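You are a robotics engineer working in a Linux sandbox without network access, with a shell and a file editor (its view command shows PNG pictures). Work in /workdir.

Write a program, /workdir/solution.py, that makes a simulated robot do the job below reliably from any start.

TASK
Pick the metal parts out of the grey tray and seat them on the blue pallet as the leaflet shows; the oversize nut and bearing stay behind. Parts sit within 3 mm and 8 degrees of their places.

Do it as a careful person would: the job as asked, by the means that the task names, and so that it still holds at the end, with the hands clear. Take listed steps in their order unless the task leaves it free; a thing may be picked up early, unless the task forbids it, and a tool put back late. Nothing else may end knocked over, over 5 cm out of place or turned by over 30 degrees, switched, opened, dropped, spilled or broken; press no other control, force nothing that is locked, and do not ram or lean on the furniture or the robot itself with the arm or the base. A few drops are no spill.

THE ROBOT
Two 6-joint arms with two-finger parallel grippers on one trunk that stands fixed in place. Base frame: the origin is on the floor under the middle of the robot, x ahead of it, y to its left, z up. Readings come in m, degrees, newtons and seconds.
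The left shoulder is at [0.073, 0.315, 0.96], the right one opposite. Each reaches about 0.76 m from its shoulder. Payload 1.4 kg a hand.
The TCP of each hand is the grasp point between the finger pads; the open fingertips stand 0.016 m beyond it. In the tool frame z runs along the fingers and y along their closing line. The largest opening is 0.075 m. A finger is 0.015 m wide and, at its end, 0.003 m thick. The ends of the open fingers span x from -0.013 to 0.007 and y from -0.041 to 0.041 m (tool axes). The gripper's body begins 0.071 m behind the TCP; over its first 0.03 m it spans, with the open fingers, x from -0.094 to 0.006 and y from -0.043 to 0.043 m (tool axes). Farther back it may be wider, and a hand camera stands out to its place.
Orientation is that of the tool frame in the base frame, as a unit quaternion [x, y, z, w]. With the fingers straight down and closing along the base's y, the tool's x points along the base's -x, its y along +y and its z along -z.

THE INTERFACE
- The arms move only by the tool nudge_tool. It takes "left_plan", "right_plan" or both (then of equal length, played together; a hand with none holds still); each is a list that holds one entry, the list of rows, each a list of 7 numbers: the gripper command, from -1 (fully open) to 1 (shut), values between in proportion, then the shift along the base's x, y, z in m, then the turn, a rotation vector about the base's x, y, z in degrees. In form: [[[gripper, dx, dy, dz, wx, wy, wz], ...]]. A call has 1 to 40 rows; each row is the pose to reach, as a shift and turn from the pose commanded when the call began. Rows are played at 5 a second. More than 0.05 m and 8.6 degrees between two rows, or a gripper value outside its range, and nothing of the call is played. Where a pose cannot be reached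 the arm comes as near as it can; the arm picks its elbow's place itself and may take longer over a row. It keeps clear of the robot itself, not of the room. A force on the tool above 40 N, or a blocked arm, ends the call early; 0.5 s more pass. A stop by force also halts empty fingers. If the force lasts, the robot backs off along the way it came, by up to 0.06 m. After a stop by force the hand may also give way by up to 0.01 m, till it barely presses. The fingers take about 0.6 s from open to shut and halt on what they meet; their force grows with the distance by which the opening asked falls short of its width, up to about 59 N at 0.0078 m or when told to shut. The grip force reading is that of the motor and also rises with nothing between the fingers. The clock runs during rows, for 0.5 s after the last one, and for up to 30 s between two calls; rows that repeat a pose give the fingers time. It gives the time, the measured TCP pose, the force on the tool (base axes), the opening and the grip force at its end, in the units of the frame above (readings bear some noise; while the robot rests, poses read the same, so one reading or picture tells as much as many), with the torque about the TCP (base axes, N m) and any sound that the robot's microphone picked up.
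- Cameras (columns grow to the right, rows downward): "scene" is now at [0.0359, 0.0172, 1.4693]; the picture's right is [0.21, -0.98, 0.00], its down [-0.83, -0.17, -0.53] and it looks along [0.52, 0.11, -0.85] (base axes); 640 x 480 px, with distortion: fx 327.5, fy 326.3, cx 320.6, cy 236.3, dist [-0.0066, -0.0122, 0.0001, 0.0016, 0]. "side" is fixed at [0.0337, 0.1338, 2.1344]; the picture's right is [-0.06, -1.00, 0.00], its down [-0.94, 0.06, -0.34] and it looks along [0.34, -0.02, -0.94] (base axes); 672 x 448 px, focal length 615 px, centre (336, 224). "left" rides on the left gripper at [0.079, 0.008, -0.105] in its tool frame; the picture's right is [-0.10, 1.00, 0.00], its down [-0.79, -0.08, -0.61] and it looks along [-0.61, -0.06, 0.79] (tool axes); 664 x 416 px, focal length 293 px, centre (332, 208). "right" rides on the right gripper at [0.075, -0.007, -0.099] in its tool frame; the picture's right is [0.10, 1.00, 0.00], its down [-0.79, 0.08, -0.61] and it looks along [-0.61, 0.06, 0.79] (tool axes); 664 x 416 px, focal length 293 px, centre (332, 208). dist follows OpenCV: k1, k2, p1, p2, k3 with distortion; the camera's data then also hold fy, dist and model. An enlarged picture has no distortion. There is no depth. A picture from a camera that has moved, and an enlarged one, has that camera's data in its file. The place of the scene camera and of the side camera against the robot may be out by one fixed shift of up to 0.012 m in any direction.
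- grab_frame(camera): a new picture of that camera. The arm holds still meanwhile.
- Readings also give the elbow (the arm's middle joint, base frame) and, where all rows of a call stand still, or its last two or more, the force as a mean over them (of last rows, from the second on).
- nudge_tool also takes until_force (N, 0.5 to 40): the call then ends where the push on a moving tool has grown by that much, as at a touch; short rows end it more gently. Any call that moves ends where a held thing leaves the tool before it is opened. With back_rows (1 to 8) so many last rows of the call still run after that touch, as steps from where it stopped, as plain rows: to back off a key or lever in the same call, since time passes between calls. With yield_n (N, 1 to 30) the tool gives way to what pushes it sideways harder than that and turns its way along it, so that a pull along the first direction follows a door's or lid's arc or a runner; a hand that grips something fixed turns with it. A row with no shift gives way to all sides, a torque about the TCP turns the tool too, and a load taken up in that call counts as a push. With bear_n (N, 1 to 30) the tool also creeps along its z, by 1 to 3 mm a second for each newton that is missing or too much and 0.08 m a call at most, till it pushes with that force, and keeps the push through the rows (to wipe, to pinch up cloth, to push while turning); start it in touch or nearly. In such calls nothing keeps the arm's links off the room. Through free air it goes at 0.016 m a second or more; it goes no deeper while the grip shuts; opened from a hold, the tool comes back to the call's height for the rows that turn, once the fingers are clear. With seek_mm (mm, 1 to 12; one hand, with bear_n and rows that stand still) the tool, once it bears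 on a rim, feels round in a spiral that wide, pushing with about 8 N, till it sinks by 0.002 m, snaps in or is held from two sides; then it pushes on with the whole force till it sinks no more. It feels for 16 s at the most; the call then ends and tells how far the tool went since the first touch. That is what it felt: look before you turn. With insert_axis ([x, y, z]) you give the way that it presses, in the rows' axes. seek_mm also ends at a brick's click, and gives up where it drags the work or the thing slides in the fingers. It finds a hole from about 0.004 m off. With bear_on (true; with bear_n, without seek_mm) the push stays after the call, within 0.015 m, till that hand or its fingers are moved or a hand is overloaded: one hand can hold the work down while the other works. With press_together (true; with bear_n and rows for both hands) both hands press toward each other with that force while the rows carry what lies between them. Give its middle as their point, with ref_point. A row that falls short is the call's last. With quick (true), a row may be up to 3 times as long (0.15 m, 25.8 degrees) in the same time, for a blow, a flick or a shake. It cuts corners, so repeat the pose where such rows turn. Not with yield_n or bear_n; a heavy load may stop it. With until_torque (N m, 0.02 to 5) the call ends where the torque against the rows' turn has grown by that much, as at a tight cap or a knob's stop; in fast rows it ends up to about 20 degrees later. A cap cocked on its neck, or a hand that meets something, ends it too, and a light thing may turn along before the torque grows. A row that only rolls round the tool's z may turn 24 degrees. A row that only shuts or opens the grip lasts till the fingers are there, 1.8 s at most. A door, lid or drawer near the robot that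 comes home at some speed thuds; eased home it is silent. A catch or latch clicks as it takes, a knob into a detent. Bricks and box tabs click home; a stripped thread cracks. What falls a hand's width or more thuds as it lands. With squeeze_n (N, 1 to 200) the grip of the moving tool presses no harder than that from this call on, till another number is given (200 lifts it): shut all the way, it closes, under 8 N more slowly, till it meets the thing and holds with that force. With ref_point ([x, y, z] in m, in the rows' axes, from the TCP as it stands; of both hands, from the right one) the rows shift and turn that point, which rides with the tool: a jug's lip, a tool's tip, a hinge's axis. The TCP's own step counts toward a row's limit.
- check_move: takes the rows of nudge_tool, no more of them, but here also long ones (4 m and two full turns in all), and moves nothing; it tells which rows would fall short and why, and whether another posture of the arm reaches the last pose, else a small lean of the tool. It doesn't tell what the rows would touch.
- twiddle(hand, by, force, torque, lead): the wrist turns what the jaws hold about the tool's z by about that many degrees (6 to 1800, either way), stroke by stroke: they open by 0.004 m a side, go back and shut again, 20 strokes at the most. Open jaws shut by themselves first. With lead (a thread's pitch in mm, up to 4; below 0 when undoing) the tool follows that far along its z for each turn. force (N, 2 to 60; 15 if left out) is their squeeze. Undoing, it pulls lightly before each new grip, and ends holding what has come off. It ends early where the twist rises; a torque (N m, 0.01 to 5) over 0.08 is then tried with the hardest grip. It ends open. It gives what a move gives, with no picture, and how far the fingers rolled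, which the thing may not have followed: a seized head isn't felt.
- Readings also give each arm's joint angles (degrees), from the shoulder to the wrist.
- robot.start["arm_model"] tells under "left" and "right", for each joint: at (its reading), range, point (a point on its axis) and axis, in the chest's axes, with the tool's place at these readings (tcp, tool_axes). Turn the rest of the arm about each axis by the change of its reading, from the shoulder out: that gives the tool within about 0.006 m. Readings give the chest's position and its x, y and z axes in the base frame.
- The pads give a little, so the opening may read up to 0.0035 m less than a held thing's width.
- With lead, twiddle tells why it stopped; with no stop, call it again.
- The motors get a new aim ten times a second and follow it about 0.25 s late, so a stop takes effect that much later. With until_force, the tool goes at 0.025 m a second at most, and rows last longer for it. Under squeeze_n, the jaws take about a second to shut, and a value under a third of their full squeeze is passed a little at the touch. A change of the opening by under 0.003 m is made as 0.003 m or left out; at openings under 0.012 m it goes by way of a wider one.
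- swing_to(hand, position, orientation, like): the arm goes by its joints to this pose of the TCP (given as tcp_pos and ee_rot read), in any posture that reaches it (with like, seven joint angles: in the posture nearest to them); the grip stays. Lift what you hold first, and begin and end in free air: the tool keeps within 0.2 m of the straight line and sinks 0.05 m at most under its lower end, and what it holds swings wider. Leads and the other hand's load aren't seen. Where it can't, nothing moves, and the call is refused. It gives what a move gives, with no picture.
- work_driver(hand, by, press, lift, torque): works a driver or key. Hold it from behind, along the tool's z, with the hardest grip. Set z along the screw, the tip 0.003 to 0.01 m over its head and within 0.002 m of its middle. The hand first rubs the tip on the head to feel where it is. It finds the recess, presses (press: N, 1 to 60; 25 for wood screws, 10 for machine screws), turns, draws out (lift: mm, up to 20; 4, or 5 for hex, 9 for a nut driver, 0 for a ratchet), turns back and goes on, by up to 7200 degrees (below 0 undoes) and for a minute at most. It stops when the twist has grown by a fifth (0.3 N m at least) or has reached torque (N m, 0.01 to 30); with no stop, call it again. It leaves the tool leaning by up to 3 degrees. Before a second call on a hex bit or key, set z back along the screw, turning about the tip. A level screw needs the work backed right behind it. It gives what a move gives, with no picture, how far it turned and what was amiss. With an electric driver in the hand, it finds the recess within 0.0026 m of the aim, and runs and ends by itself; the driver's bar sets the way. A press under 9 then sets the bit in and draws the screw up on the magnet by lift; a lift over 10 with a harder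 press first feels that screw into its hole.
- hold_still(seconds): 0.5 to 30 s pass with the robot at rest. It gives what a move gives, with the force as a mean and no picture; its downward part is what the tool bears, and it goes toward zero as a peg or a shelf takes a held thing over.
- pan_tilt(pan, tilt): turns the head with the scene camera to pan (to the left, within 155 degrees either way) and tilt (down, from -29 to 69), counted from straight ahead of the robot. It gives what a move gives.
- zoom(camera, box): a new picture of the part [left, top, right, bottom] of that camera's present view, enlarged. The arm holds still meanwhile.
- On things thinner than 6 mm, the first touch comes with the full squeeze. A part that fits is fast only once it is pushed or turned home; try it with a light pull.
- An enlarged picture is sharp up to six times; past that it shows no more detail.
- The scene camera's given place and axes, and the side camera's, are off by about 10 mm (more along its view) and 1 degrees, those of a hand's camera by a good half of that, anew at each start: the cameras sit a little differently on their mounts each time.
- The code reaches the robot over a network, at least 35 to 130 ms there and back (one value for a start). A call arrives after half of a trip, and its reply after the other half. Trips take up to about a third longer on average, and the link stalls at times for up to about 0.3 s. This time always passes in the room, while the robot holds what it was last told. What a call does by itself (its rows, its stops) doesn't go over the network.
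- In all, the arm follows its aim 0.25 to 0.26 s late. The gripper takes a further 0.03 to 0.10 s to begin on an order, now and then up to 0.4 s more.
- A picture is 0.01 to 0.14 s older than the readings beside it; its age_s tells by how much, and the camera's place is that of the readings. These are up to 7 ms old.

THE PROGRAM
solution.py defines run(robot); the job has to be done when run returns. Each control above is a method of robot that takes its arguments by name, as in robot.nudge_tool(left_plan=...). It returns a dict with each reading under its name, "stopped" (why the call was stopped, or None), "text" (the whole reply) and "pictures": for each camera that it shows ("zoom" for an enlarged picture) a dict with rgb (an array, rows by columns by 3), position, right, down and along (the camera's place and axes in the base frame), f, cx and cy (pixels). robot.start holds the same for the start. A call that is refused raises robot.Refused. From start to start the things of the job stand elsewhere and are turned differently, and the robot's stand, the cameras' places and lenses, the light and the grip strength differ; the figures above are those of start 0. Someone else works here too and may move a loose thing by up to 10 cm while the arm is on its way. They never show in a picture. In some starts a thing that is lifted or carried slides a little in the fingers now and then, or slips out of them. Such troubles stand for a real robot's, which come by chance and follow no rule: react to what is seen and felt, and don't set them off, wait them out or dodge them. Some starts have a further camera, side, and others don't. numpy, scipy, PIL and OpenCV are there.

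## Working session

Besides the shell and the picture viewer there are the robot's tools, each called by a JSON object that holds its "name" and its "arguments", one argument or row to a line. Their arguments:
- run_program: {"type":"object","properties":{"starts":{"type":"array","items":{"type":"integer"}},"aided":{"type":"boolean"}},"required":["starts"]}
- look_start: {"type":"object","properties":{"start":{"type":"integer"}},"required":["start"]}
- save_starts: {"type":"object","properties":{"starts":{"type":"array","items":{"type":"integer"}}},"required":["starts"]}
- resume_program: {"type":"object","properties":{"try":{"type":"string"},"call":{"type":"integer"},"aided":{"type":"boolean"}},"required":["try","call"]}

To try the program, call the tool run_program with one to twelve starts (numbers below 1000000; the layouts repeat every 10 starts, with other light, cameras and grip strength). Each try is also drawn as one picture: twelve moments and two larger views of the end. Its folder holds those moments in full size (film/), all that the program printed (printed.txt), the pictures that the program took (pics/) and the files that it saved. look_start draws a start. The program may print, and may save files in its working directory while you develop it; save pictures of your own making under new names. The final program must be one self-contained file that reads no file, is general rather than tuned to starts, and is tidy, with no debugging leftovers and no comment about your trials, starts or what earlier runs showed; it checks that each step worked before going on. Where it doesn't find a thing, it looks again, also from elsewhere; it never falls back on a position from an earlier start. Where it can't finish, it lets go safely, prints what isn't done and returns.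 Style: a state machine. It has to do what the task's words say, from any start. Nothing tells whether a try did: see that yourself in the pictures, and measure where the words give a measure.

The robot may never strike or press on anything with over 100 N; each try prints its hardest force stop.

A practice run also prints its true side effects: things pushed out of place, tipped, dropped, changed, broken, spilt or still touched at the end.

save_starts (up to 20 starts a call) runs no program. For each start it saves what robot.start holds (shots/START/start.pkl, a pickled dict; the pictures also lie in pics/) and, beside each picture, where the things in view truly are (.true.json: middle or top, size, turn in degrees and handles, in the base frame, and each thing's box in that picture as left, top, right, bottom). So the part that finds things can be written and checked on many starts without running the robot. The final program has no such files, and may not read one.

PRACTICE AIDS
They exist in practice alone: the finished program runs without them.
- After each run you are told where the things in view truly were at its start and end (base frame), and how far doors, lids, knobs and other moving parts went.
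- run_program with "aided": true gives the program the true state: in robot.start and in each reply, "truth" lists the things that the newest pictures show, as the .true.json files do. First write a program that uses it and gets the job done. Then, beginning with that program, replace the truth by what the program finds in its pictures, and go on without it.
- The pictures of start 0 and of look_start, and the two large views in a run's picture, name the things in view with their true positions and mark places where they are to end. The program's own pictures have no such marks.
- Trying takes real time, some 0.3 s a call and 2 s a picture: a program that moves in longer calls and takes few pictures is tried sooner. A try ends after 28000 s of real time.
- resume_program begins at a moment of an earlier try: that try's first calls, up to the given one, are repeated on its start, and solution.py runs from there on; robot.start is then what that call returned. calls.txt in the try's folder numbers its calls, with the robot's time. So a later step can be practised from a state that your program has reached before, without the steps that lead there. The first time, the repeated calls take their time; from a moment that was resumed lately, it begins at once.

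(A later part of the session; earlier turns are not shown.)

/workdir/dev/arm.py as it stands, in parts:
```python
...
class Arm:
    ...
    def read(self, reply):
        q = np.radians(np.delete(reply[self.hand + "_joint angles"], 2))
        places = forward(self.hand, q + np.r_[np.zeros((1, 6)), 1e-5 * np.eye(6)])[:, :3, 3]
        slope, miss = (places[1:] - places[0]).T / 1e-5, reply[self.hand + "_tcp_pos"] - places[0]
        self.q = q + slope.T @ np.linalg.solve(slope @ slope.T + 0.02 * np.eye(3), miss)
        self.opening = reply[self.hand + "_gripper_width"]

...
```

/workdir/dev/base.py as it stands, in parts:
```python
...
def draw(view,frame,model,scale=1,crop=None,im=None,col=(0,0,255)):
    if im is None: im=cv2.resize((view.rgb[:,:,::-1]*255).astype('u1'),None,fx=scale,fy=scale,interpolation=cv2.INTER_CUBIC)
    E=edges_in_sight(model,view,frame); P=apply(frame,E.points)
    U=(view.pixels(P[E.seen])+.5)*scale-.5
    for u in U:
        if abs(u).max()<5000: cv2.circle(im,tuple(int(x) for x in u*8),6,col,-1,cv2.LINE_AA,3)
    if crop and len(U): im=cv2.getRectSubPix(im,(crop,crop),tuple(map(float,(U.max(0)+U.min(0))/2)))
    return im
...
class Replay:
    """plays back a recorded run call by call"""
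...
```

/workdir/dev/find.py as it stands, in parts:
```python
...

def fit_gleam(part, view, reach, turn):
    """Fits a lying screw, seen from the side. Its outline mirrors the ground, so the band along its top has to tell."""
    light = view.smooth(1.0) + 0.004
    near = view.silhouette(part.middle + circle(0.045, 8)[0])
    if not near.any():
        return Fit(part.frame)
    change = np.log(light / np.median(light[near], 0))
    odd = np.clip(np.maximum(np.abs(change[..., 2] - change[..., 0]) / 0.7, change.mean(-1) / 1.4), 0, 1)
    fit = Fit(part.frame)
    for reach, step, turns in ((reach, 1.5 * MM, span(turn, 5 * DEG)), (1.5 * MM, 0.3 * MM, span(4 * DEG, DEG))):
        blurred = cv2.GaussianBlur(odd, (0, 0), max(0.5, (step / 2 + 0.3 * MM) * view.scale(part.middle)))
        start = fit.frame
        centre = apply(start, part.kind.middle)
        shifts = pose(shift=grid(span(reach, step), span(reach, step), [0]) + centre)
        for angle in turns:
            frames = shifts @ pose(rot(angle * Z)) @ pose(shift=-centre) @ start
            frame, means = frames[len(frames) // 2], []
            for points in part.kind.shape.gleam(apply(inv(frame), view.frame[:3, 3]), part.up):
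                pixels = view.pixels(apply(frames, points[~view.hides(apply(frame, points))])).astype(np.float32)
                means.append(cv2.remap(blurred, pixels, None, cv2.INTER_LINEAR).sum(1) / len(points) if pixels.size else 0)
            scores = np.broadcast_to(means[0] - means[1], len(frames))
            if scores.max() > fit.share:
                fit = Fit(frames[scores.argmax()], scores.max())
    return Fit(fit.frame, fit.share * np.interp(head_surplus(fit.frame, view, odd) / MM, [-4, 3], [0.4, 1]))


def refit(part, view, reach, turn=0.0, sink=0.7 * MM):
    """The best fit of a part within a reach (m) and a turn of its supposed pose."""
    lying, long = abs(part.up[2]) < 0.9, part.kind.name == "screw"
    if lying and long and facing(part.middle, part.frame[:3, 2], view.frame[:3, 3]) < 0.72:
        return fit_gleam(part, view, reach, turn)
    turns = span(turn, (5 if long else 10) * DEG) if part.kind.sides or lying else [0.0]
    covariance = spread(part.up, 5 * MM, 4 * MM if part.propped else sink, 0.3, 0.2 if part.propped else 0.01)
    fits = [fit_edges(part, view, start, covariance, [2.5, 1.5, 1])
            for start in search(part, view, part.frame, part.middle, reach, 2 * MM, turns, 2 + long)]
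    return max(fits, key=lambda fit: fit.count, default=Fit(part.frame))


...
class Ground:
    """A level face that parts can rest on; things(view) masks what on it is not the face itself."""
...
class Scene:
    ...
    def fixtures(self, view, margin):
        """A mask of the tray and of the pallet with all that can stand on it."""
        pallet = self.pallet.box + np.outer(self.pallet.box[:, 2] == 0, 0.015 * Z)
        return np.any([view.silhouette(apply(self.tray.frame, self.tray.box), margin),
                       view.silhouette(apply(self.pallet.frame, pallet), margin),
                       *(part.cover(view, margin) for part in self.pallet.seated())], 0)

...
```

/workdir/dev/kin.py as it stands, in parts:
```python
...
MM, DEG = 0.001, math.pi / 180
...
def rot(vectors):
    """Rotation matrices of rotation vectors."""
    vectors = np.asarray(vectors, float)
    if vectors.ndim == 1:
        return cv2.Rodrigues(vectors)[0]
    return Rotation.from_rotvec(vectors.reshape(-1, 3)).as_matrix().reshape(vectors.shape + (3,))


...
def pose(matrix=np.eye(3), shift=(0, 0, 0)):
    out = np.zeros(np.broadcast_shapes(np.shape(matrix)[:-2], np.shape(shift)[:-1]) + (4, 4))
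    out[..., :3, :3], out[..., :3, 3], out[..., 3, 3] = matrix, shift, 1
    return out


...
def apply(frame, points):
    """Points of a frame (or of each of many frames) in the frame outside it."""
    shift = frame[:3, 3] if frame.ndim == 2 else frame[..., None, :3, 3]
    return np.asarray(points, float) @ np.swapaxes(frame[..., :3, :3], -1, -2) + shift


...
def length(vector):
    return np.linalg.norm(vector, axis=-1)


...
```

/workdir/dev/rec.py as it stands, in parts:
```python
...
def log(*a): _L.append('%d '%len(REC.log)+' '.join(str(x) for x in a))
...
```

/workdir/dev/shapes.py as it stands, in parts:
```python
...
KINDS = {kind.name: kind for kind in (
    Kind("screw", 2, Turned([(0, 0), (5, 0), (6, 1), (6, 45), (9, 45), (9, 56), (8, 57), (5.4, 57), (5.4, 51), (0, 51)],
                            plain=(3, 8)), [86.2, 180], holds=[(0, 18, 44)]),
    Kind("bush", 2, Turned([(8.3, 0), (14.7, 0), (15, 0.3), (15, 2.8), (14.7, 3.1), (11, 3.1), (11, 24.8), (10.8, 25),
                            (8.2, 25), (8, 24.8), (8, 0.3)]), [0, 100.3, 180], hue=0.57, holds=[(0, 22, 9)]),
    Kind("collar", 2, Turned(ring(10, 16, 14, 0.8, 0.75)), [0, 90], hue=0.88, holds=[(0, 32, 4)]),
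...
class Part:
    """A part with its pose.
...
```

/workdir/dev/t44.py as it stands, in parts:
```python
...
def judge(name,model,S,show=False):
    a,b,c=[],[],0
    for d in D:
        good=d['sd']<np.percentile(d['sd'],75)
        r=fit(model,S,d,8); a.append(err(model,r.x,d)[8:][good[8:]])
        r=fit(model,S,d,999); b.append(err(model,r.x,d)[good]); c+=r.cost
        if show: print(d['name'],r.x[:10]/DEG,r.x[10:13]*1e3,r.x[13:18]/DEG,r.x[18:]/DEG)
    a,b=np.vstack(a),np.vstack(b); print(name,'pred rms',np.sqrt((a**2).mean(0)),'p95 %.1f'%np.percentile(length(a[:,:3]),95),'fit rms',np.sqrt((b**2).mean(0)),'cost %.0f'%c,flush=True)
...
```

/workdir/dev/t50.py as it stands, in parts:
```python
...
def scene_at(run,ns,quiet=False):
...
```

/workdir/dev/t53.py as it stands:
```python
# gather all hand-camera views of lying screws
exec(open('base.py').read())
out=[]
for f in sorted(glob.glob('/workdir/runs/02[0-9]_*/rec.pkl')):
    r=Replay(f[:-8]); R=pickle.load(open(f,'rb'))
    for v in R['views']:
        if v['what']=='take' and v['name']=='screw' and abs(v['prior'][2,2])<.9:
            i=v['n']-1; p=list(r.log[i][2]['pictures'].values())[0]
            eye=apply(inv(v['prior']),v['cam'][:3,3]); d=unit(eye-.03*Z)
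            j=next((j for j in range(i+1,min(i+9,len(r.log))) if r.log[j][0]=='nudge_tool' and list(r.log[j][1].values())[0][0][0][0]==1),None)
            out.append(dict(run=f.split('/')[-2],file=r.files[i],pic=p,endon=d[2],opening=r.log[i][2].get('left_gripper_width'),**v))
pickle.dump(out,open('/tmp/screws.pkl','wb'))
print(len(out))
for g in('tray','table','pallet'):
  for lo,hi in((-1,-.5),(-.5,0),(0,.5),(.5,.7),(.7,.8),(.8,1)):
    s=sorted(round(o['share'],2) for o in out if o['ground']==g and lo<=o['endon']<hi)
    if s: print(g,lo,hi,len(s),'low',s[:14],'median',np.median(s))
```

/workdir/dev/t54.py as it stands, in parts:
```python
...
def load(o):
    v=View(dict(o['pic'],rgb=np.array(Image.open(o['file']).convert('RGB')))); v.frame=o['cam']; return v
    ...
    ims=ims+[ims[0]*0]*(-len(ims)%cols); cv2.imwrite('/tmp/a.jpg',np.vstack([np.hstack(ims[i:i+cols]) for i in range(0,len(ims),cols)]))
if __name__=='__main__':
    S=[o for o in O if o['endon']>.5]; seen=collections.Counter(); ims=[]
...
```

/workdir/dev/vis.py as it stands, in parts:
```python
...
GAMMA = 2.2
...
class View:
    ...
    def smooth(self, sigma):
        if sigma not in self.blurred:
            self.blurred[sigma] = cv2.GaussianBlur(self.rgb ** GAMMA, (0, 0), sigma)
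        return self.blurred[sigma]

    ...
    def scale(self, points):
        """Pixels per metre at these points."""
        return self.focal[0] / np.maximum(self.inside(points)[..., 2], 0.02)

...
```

```bash
cd /workdir/dev && cat > odd.sh <<'EOF'
#!/bin/bash
cd /workdir/dev; python judge.py "$1_*" | grep -v 'OK \[\] \[\] All' | cut -c1-170
for r in ../runs/$1_*; do echo "== ${r##*/}: $(grep -E 'stopped|reach|sound|LOST|ROUTE|FAULT|NONE|search|swept|sits|still|let_go|look_round|make_room|locate|on top' $r/log.txt | tr -s ' ' | cut -c1-60 | tr '\n' ';')" | cut -c1-700
python lg.py ${r##*/} | grep -E ' i-?[0-9]+ w-?[0-9]+ i|T\.[0-3]|H\.[0-4]|P\.[0-5]|g0\.0|m\[[^]]*[0-9][0-9]' | sed -E 's/\|SETTLE[^|]*\|//g' | cut -c1-230; done
EOF
chmod +x odd.sh; ./odd.sh 027
```

```text
027_start69 calls 775 BAD ['screw 56mm z-0 t0'] ['kit pallet moved 62'] Trying once more: screw Not seated: screw real 1859 cpu 331
027_start74 calls 631 BAD ['steel nut 52mm z-0 t0'] [] Trying once more: nut Not seated: nut real 1586 cpu 245
== 027_start68: 105 [stopped] stopped in row 4 (right hand): the force on th;
145 screw L7.2 a-90 t-3 j-88 @0.44,0.06,0.82 P.84 T.56 . g16.7 > L7.0 a-90 t-3 j83 @0.38,-0.09,0.75 P.00 d-1 
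265 bush R0.0 a0 t0 j10 @0.36,-0.10,0.75 P.93 T.81 . g20.8 > R0.0 a0 t0 j1 seat H.79 P.81 H.82 P.96 ..... i15 w15 i-1 
603 key L2.4 a32 t34 j-23 @0.53,0.26,0.81 P.84 T.85 . g19.1 > L1.2 a32 t31 j28 seat H.66 P.88 H.96 P.84 ..... i3 w4 i4 w4 i4 w4 i1 |finish|
== 027_start69: 110 locate Pallet 0.02;113 swept table ('screw', 180) 0.15 [ 337.2 -439.8 761.6];113 sits screw 0.04 0.64 0.54;113 sits screw 0.01 0.24 1.0;113 search;132 swept table None 0.0 [719.1 -87.7 761.6];140 swept table ('screw', 180) 0.1 [ 668.4 -345.4 761.6];140 swept table ('screw', 180) 0.01 [ 330.3 -435.8 761.6];140 swept table None 0.0 [ 648.9 -472.3 761.6];164 swept table ('screw', 180) 0.22 [ 337.3 -439.8 761.6];164 sits screw 0.05 0.77 0.54;164 sits screw 0.00 0.51 1.0;190 swept table ('screw', 180) 0.16 [ 334.9 -442.8 761.6];190 sits screw 0.02 0.07 1.0;190 search;209 swept table None 0.0 [717.4 -87. 761.6];217 swept table ('screw', 179) 0.01 [ 334. -431.4 761.6];217 swept 
103 screw R3.4 a54 t-31 j11 @0.32,-0.42,0.76 P.05[-7 -13 14 1 0 1] P.82[34 -58 22 -2 1 3] T.03[-19 -18 0] |locate Pallet 0.02| |swept table ('screw', 180) 0.15 [ 337.2 -439.8 761.6]| |sits screw 0.04 0.64 0.54| |sits screw 0.01 0.
== 027_start70: 
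86 screw R3.6 a54 t-31 j-59 @0.38,-0.01,0.75 P.00 P.22[-6 19 27 -1 1 0] T.72 . g16.8 > R2.6 a54 t54 j1 seat H.70 P.82 H.60 P.76 .... i-1 
116 screw L7.4 a-90 t-3 j110 @0.49,0.45,0.82 P.82 T.83 . g16.8 > L7.0 a-90 t-3 j-9 @0.38,-0.01,0.75 P.96 P.44[5 3 7 0 0 0] d-2 
139 screw R3.6 a54 t-31 j-58 @0.38,-0.01,0.75 P.13[-14 11 9 -0 -0 0] P.11[-15 13 16 -0 0 -0] T.72 ... g16.8 > R2.6 a54 t54 j-3 seat H.68[-3 0 -1 0 -1 -1] P.83 H.78 P.78 ..... i-1 
276 collar L0.4 a0 t0 j67 @0.46,0.30,0.81 P.83 T.76 . g30.4 > L0.4 a0 t0 j-102 seat H.86 P.58 H.78 P.64 . i-1 
== 027_start71: 133 ROUTE LACKS 0.6;146 ROUTE LACKS 0.6;146 ROUTE LACKS 0.6;146 ROUTE LACKS 0.6;
70 screw L6.8 a90 t3 j-35 @0.38,0.25,0.81 P.85 T.69 . g16.8 > L6.7 a90 t3 j1 @0.29,0.43,0.75 P.00 P.00 d-2 
92 screw L3.9 a54 t-31 j0 @0.28,0.43,0.75 P.00 P.00 T.77 . g16.6 > L3.1 a54 t54 j52 seat H.78 P.84 H.75 P.81 . i-0 
117 screw L7.1 a-90 t-3 j-78 @0.41,-0.02,0.81 P.84 T.76 . g16.6 > L7.0 a-90 t-3 j-77 @0.28,0.43,0.75 P.00 P.00 d-2 |ROUTE LACKS 0.6| 
139 screw L3.8 a54 t-31 j55 @0.27,0.42,0.75 P.00 P.00 T.74 .. g16.6[-1 -4 -0] > L2.8 a54 t54 j30 seat |ROUTE LACKS 0.6| > L4.0 a54 t54 j30 seat |ROUTE LACKS 0.6| > L4.4 a54 t54 j30 seat |ROUTE LACKS 0.6| > L9.1 a54 t-31 j-6 @0.28,
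161 screw L6.2 a54 t-31 j-8 @0.28,0.40,0.75 P.00 P.51[-11 26 15 -0 0 -0] T.77 . g16.6 > L3.4 a54 t54 j30 seat H.78 P.86 H.74 P.83 .. m[-0 4 -4] .. i-0 
== 027_start72: 
72 screw L7.3 a90 t3 j-50 @0.48,0.29,0.80 P.78 T.85 . g16.7 > L7.3 a90 t3 j24 @0.32,0.40,0.74 P.00 P.00[-19 17 11 -0 0 -0] d-3 
93 screw L4.3 a54 t-31 j15 @0.31,0.40,0.74 P.14[-16 11 4 -0 -0 -0] P.21[-25 5 21 -3 -2 -2] T.77 . g16.5 > L3.3 a54 t55 j5 seat H.58 P.79 H.60 P.71 . i-0 
119 screw L8.0 a102 t15 j86 @0.48,0.02,0.80 P.84 T.85 m[4 -1 4] . g16.7 > L6.7 a102 t15 j26 @0.32,0.40,0.74 P.00 P.27[3 24 28 -1 -0 -1] d-1 
142 screw L3.4 a54 t-31 j15 @0.31,0.40,0.74 P.13[-16 11 6 -0 -0 -0] P.26[-25 9 20 -2 -1 -1] T.76 . g16.5 > L2.6 a54 t55 j3 seat H.66 P.82 H.72 P.69 ... i0 
322 pulley L3.2 a0 t1 j-33 @0.49,0.19,0.80 P.82 T.59 . g20.9 > L3.2 a0 t0 j-86 @0.31,-0.13,0.73 P.79 P.09[-28 -15 34 0 -1 0] d-1 
369 bearing L3.5 a0 t0 j-6 @0.42,0.22,0.80 P.77 T.89 . g46.0 > L3.5 a0 t0 j-86 @0.31,-0.13,0.73 P.34 P.09[-8 -23 25 1 3 2] d-2 
421 nut L3.2 a0 t1 j-40 @0.41,0.28,0.80 P.85 T.85 . g23.1 > L3.2 a0 t0 j-86 @0.31,-0.13,0.73 P.83 P.10[-30 -16 28 2 -1 0] d-1 
== 027_start73: 431 sits key 0.98 1.79 0.11;453 sits key 0.98 1.86 0.1;480 sits key 0.98 1.82 0.1;
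|calibrate| P.88[0 -6 12 1 1 1] P.91 P.87 P.89 P.90 P.61[5 -8 12 1 -3 3] P.65[-4 2 -5 -1 0 1] P.82 P.80 P.57 P.89[-5 -3 0 -0 0 0] P.88 P.89 
== 027_start74: 527 nut 1 NONE;527 make_room;530 nut 1 NONE;530 make_room;533 nut 1 NONE;533 make_room;536 nut 1 NONE;536 make_room;539 nut 1 NONE;539 make_room;622 nut 1 NONE;622 make_room;625 nut 1 NONE;625 make_room;628 nut 1 NONE;628 make_room;
94 screw R4.5 a-50 t36 j-3 @0.41,-0.09,0.75 P.00 T.79 .. g16.5 > R3.3 a-50 t-49 j92 seat H.81 P.77 H.84 P.81 m[-1 1 -5] .... i-0 
148 screw R4.0 a-50 t36 j-1 @0.40,-0.09,0.75 P.00 T.77 .. g16.5 > R2.8 a-50 t-49 j90 seat H.84 P.82 H.84 P.84 ..... i-1 
276 collar L4.8 a0 t0 j-41 @0.46,0.17,0.81 P.85 T.78 . g30.4 > L4.8 a0 t0 j-104 @0.41,-0.10,0.75 P.00 d-2 
424 bearing L3.6 a0 t0 j3 @0.46,0.24,0.81 P.71 T.92 . g45.8 > L3.6 a0 t0 j-104 @0.41,-0.10,0.75 P.00 d-1 
== 027_start75: 
== 027_start76: 26 swept tray ('screw', 86) 0.52 [461. 351.8 832.8];185 [stopped] stopped in row 4 (left hand): the held thing l;185 LOST bush 0.0 [457.5 206.3 931.4];
|swept tray ('screw', 86) 0.52 [461. 351.8 832.8]| |calibrate| P.88[-17 -4 27 2 2 4] P.91[1 5 8 1 -1 -0] P.87 P.91 P.89 P.87 P.83 P.91 P.42[-22 -9 10 -3 2 5] P.94[-19 6 15 -3 1 7] P.91[-9 5 -2 1 -2 1] P.96[-6 -2 -1 -0 0 0] P.84 P.
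127 screw L8.4 a78 t-8 j-51 @0.44,0.37,0.83 P.83 T.74 . g16.7 > L8.0 a78 t-8 j-53 @0.30,0.04,0.76 P.95 P.18[-8 -2 35 1 0 -0] d-1 
150 screw R5.8 a-40 t46 j-10 @0.30,0.04,0.76 P.54[-1 -8 -2 0 0 -0] P.54[-4 -10 1 0 -0 0] T.65 .. g16.7 > R1.8 a-40 t-39 j73 seat H.80 P.78 H.79 P.79 ... i1 
== 027_start77: 
64 screw L6.5 a90 t3 j-41 @0.47,0.19,0.80 P.86 T.85 . g16.8 > L6.5 a90 t3 j-5 @0.33,0.37,0.74 P.00 P.20[-8 11 40 -7 3 -2] d0 
85 screw L3.5 a54 t-31 j-4 @0.33,0.37,0.74 P.24[-7 12 16 -1 -0 -0] P.17[-26 5 49 -3 0 -0] T.73 .. g16.4 > L2.6 a54 t55 j17 seat H.82 P.86 H.79 P.84 .. i0 
113 screw R7.9 a102 t15 j-22 @0.45,-0.09,0.80 P.85 T.72 . g16.8 > R7.7 a102 t15 j30 @0.28,-0.44,0.74 P.00 P.00 d-2 
== 027_start78: 26 ROUTE LACKS 0.6;
141 screw R4.0 a-54 t31 j4 @0.36,-0.09,0.76 P.77 T.61 . g16.5 > R3.2 a-54 t-54 j65 seat H.82 P.81 H.80 P.81 . i16 w16 i16 w16 i-1 
224 bush R0.0 a0 t0 j34 @0.36,-0.08,0.76 P.58 T.00[16 -10 0] 
== 027_start79: 211 [stopped] stopped in row 4 (left hand): the held thing l;211 LOST bush 0.0 [508.1 227.4 847.2];
|calibrate| P.88 P.86 P.91 P.88 P.89 P.85 P.91 P.85 P.47[-2 -10 -3 -1 -0 -2] P.86[-0 -3 -7 1 1 -2] P.90[-6 -5 1 -0 -2 -0] P.93 P.89 P.92 P.93 P.87 
```

```bash
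cd /workdir/dev && export OMP_NUM_THREADS=1 && cat > t56.py <<'EOF'
from t50 import *
import t50
run,n=sys.argv[1],int(sys.argv[2])
ims=[]
def note(what,name,view,part,fit,*m):
    if what=='identify' and part.ground.name=='table': print(name,round(fit.share,2),m[0],part.middle); ims.append(draw(view,part.frame,part,1,300)); t50.V=view
t50.note=note
sc=scene_at(run,[n])
v=t50.V; m=sc.table.things(v); im=(v.rgb[:,:,::-1]*255).astype('u1'); im2=im.copy(); im2[m]=(0,0,255); im2[sc.fixtures(v,3*MM)]//=2
cv2.imwrite('/tmp/a.jpg',np.hstack([im,im2]))
EOF
python t56.py 027_start69 108; python lg.py 027_start69 60 135 | cut -c1-300;  python lg.py 027_start74 470 545 | cut -c1-200
```

```text
027_start69 14 True 10s missing [] filled 0 []
screw 0.26 [ 1.     0.121  0.11   0.001 86.2  ] [ 0.326 -0.449  0.759]
screw 0.21 [ 1.     0.119  0.109  0.001 86.2  ] [ 0.329 -0.452  0.759]
screw 0.35 [  1.      0.659   0.627   0.15  180.   ] [ 0.329 -0.424  0.78 ]
      swept table ('screw', 180) 0.15 [ 337.248 -439.812  761.581]
027_start69 109 True 3s missing ['screw'] filled 0 []
== 027_start69
P.92 P.85[-5 -4 1 -0 -0 0] P.86 P.89 P.91 P.89 
81 screw R6.9 a102 t15 j-15 @0.40,-0.03,0.82 P.86 T.70 . g16.7 > R6.7 a102 t15 j20 @0.32,-0.42,0.76 P.90 d-1 
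103 screw R3.4 a54 t-31 j11 @0.32,-0.42,0.76 P.05[-7 -13 14 1 0 1] P.82[34 -58 22 -2 1 3] T.03[-19 -18 0] |locate Pallet 0.02| |swept table ('screw', 180) 0.15 [ 337.2 -439.8 761.6]| |sits screw 0.04 0.64 0.54| |sits screw 0.01 0.24 1.0| |search| P.89 P.90 P.88 P.85 |swept table None 0.0 [719.1 -87.
== 027_start74

475 nut L6.2 a21 t21 j-2 @0.61,0.16,0.81 P.79 T.86 m[-0 -0 -5] . g23.0[2 3 2] > L5.3 a21 t21 j13 @0.41,-0.13,0.75 P.85 d0 
498 nut R2.1 a32 t31 j8 @0.41,-0.13,0.75 P.84 T.83 . g23.0 > R0.9 a32 t32 j13 seat H.80 P.77 H.93 P.75 ..... i4 w2 
527 nut 1 NONE |make_room| 
530 nut 1 NONE |make_room| 
533 nut 1 NONE |make_room| 
536 nut 1 NONE |make_room| 
539 nut 1 NONE |make_room| 
542 key R1.2 a21 t22 j30 @0.45,0.05,0.81 P.80
```

View /tmp/a.jpg

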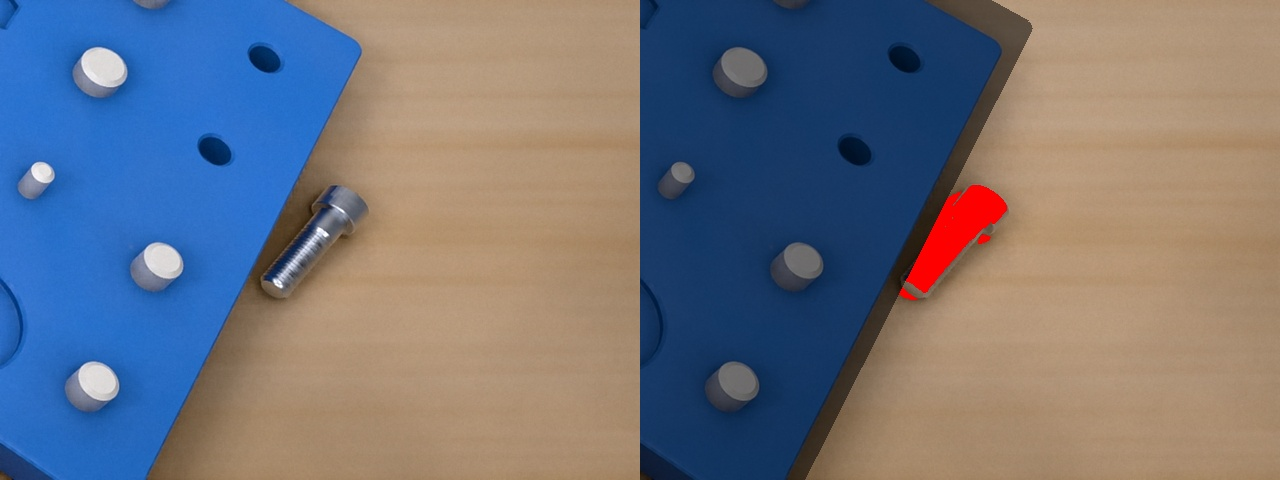

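```bash
cd /workdir/dev && export OMP_NUM_THREADS=1 && python t53.py >/dev/null && cat > t57.py <<'EOF'
# head-camera views of lying screws, from the 'still' notes
exec(open('base.py').read())
out=[]
for f in sorted(glob.glob('/workdir/runs/02[23567]_*/rec.pkl')):
    r=Replay(f[:-8]); R=pickle.load(open(f,'rb')); last=[]
    for v in R['views']:
        if v['what']=='still' and v['name']=='screw' and abs(v['prior'][2,2])<.9:
            if any(length(v['fit'][:3,3]-l)<.004 for l in last): continue
            last.append(v['fit'][:3,3])
            g=max(j for j in range(v['n']) if r.log[j][0]=='grab_frame' and r.log[j][1]['camera']=='scene'); best=None
            for j in range(g+1,v['n']):
                p=r.log[j][2]['pictures'].get('zoom')
                if not p: continue
                q=v['cam'][:3,:3].T@(apply(v['fit'],[0,0,.03])-v['cam'][:3,3]); u=q[:2]/q[2]*p['f']+[p['cx'],p['cy']]
                if (u>0).all() and (u<[640,480]).all() and np.dot(p['along'],v['cam'][:3,2])>.9993 and (best is None or p['f']>best[0]): best=(p['f'],j,p)
            if best: out.append(dict(run=f.split('/')[-2],file=r.files[best[1]],pic=best[2],endon=0,**v))
pickle.dump(out,open('/tmp/screwsh.pkl','wb')); print(len(out),collections.Counter(o['ground'] for o in out))
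EOF
python t57.py; cat > t58.py <<'EOF'
from t54 import *
import t54
src=open('find.py').read(); i=src.index('def fit_gleam'); j=src.index('def refit'); code=src[i:j].replace('def fit_gleam','def fit_new')
a=code.index('    light = view.smooth'); b=code.index('    odd = np.clip')
code=code[:a]+'''    shrink = min(1.0, 25 / (K * view.scale(part.middle)))
    small = cv2.resize(view.rgb * 255, None, fx=shrink, fy=shrink, interpolation=cv2.INTER_AREA).astype(np.uint8)
    backdrop = cv2.resize(cv2.medianBlur(small, 25), tuple(view.size)).astype(np.float32) / 255
    change = np.log((view.smooth(1.0) + 0.004) / (backdrop ** GAMMA + 0.004))
'''+code[b:]
exec(code)
H=pickle.load(open('/tmp/screwsh.pkl','rb'))
if __name__=='__main__':
  for name,S,reach in(('head',H,8*MM),('hand',[o for o in O if o['endon']<.72][::2],16*MM)):
    rows=[]
    for o in S:
        v=load(o); part=Part(KINDS['screw'],o['prior'],Ground(o['ground'],None)); f=fit_gleam(part,v,reach,10*DEG); row=[f.share]
        flip=Part(part.kind,pose(rot(math.pi*Z),part.middle)@pose(shift=-part.middle)@part.frame,part.ground); row.append(fit_gleam(flip,v,reach,10*DEG).share)
        for K in(.05,.07):
            g=fit_new(part,v,reach,10*DEG); row+=[g.share,fit_new(flip,v,reach,10*DEG).share,length(apply(g.frame,[0,0,.05])-apply(f.frame,[0,0,.05]))*1e3]
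        rows.append(row)
    rows=np.array(rows)
    for g in('tray','table','pallet'):
        s=rows[[o['ground']==g for o in S]]
        if len(s): print(name,g,len(s)); print(np.percentile(s,[0,10,50,90,100],axis=0)); print('margin',(s[:,0]-s[:,1]).min(),(s[:,2]-s[:,3]).min(),(s[:,5]-s[:,6]).min())
EOF
time python t58.py
```

```text
168 Counter({'tray': 97, 'table': 71})
head tray 97
[[0.49 0.19 0.49 0.19 0.   0.48 0.17 0.  ]
 [0.64 0.24 0.64 0.24 0.   0.63 0.24 0.  ]
 [0.8  0.29 0.79 0.29 0.3  0.79 0.29 0.3 ]
 [0.85 0.4  0.86 0.39 0.9  0.86 0.39 0.96]
 [0.89 0.5  0.89 0.49 1.79 0.89 0.49 1.61]]
margin 0.3075797319412231 0.30667324662208556 0.30418147444725036
head table 71
[[0.49 0.21 0.47 0.14 0.   0.45 0.19 0.  ]
 [0.63 0.24 0.59 0.22 0.   0.64 0.24 0.  ]
 [0.74 0.29 0.68 0.26 0.3  0.73 0.29 0.  ]
 [0.84 0.47 0.79 0.46 1.16 0.84 0.5  0.48]
 [0.88 0.69 0.88 0.73 3.08 0.88 0.72 2.95]]
margin 0.10191430704934257 0.04676234722137451 -0.07181955065046042
hand tray 45
[[0.51 0.18 0.55 0.18 0.   0.5  0.19 0.  ]
 [0.58 0.24 0.6  0.24 0.   0.56 0.24 0.  ]
 [0.74 0.28 0.76 0.28 0.3  0.73 0.27 0.  ]
 [0.83 0.37 0.84 0.38 0.79 0.83 0.33 0.92]
 [0.85 0.52 0.87 0.56 3.47 0.84 0.48 7.26]]
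margin 0.09746050834655762 0.06721303803580148 0.11512434482574463
hand table 42
[[ 0.03  0.07  0.02  0.03  0.    0.02  0.05  0.  ]
 [ 0.55  0.2   0.54  0.22  0.    0.49  0.22  0.  ]
 [ 0.76  0.26  0.71  0.25  0.37  0.76  0.26  0.17]
 [ 0.85  0.29  0.78  0.29  1.85  0.82  0.3   1.9 ]
 [ 0.88  0.46  0.85  0.51 19.08  0.86  0.53 23.37]]
margin -0.04031645783356257 -0.007941242839608873 -0.040344996963228685
hand pallet 1
[[0.62 0.25 0.53 0.26 3.76 0.23 0.27 0.59]
 [0.62 0.25 0.53 0.26 3.76 0.23 0.27 0.59]
 [0.62 0.25 0.53 0.26 3.76 0.23 0.27 0.59]
 [0.62 0.25 0.53 0.26 3.76 0.23 0.27 0.59]
 [0.62 0.25 0.53 0.26 3.76 0.23 0.27 0.59]]
margin 0.3699737548828125 0.2690249443054199 -0.03466781633240837
real	2m22.303s
user	2m12.756s
sys	0m9.227s
```

```bash
cd /workdir/dev; ls; wc -l *.py | tail -80; cat build.sh; cat t58.py; cat t56.py
```

```text
arm.py
base.py
build.sh
cal2.py
cal3.py
calls.py
cmds.py
devlib.py
ed.py
exp1.py
exp2.py
exp3.py
exp4.py
exp5.py
exp6.py
exp7.py
find.py
job.py
judge.py
kin.py
kin0.py
kincal.py
lg.py
lg.sh
load.py
mont.py
moved.py
odd.sh
old
old2
old3
old4
old5
old6
palcal.pkl
palcal.py
pallet.py
partcal.py
plan.py
rec.py
rp.py
shapes.py
t1.py
t10.py
t11.py
t12.py
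t13.py
t14.py
t15.py
t16.py
t17.py
t18.py
t19.py
t2.py
t20.py
t21.py
t22.py
t23.py
t24.py
t25.py
t26.py
t27.py
t28.py
t29.py
t3.py
t30.py
t31.py
t32.py
t33.py
t34.py
t35.py
t36.py
t37.py
t38.py
t39.py
t4.py
t40.py
t41.py
t42.py
t43.py
t44.py
t45.py
t46.py
t47.py
t48.py
t49.py
t5.py
t50.py
t51.py
t52.py
t53.py
t54.py
t55.py
t56.py
t57.py
t58.py
t6.py
t7.py
t8.py
t9.py
t_kin.py
vis.py
    24 exp6.py
    35 exp7.py
   391 find.py
   363 job.py
    19 judge.py
   170 kin.py
    23 kin0.py
    29 kincal.py
    25 lg.py
    13 load.py
    14 mont.py
    12 moved.py
    84 palcal.py
   130 pallet.py
    65 partcal.py
   269 plan.py
    58 rec.py
    17 rp.py
   209 shapes.py
    12 t1.py
    19 t10.py
     7 t11.py
    16 t12.py
    11 t13.py
    18 t14.py
    24 t15.py
    13 t16.py
     8 t17.py
    17 t18.py
    11 t19.py
    23 t2.py
    27 t20.py
    12 t21.py
    16 t22.py
    15 t23.py
    10 t24.py
    29 t25.py
    24 t26.py
    15 t27.py
    30 t28.py
    13 t29.py
    18 t3.py
    15 t30.py
    15 t31.py
    17 t32.py
    15 t33.py
     6 t34.py
    19 t35.py
     6 t36.py
    13 t37.py
     9 t38.py
    15 t39.py
    11 t4.py
    13 t40.py
    15 t41.py
    12 t42.py
    16 t43.py
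    26 t44.py
    17 t45.py
     8 t46.py
    14 t47.py
    10 t48.py
    19 t49.py
     5 t5.py
    21 t50.py
    12 t51.py
    15 t52.py
    17 t53.py
    25 t54.py
    24 t55.py
    10 t56.py
    17 t57.py
    24 t58.py
    16 t6.py
    40 t7.py
    21 t8.py
    17 t9.py
     6 t_kin.py
   298 vis.py
  3842 total
#!/bin/bash
cd /workdir/dev; cat kin.py vis.py shapes.py pallet.py arm.py find.py plan.py ${1:-job.py} rec.py > ../solution.py; python -m py_compile ../solution.py && wc -l ../solution.py
from t54 import *
import t54
src=open('find.py').read(); i=src.index('def fit_gleam'); j=src.index('def refit'); code=src[i:j].replace('def fit_gleam','def fit_new')
a=code.index('    light = view.smooth'); b=code.index('    odd = np.clip')
code=code[:a]+'''    shrink = min(1.0, 25 / (K * view.scale(part.middle)))
    small = cv2.resize(view.rgb * 255, None, fx=shrink, fy=shrink, interpolation=cv2.INTER_AREA).astype(np.uint8)
    backdrop = cv2.resize(cv2.medianBlur(small, 25), tuple(view.size)).astype(np.float32) / 255
    change = np.log((view.smooth(1.0) + 0.004) / (backdrop ** GAMMA + 0.004))
'''+code[b:]
exec(code)
H=pickle.load(open('/tmp/screwsh.pkl','rb'))
if __name__=='__main__':
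  for name,S,reach in(('head',H,8*MM),('hand',[o for o in O if o['endon']<.72][::2],16*MM)):
    rows=[]
    for o in S:
        v=load(o); part=Part(KINDS['screw'],o['prior'],Ground(o['ground'],None)); f=fit_gleam(part,v,reach,10*DEG); row=[f.share]
        flip=Part(part.kind,pose(rot(math.pi*Z),part.middle)@pose(shift=-part.middle)@part.frame,part.ground); row.append(fit_gleam(flip,v,reach,10*DEG).share)
        for K in(.05,.07):
            g=fit_new(part,v,reach,10*DEG); row+=[g.share,fit_new(flip,v,reach,10*DEG).share,length(apply(g.frame,[0,0,.05])-apply(f.frame,[0,0,.05]))*1e3]
        rows.append(row)
    rows=np.array(rows)
    for g in('tray','table','pallet'):
        s=rows[[o['ground']==g for o in S]]
        if len(s): print(name,g,len(s)); print(np.percentile(s,[0,10,50,90,100],axis=0)); print('margin',(s[:,0]-s[:,1]).min(),(s[:,2]-s[:,3]).min(),(s[:,5]-s[:,6]).min())
from t50 import *
import t50
run,n=sys.argv[1],int(sys.argv[2])
ims=[]
def note(what,name,view,part,fit,*m):
    if what=='identify' and part.ground.name=='table': print(name,round(fit.share,2),m[0],part.middle); ims.append(draw(view,part.frame,part,1,300)); t50.V=view
t50.note=note
sc=scene_at(run,[n])
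v=t50.V; m=sc.table.things(v); im=(v.rgb[:,:,::-1]*255).astype('u1'); im2=im.copy(); im2[m]=(0,0,255); im2[sc.fixtures(v,3*MM)]//=2
cv2.imwrite('/tmp/a.jpg',np.hstack([im,im2]))
```

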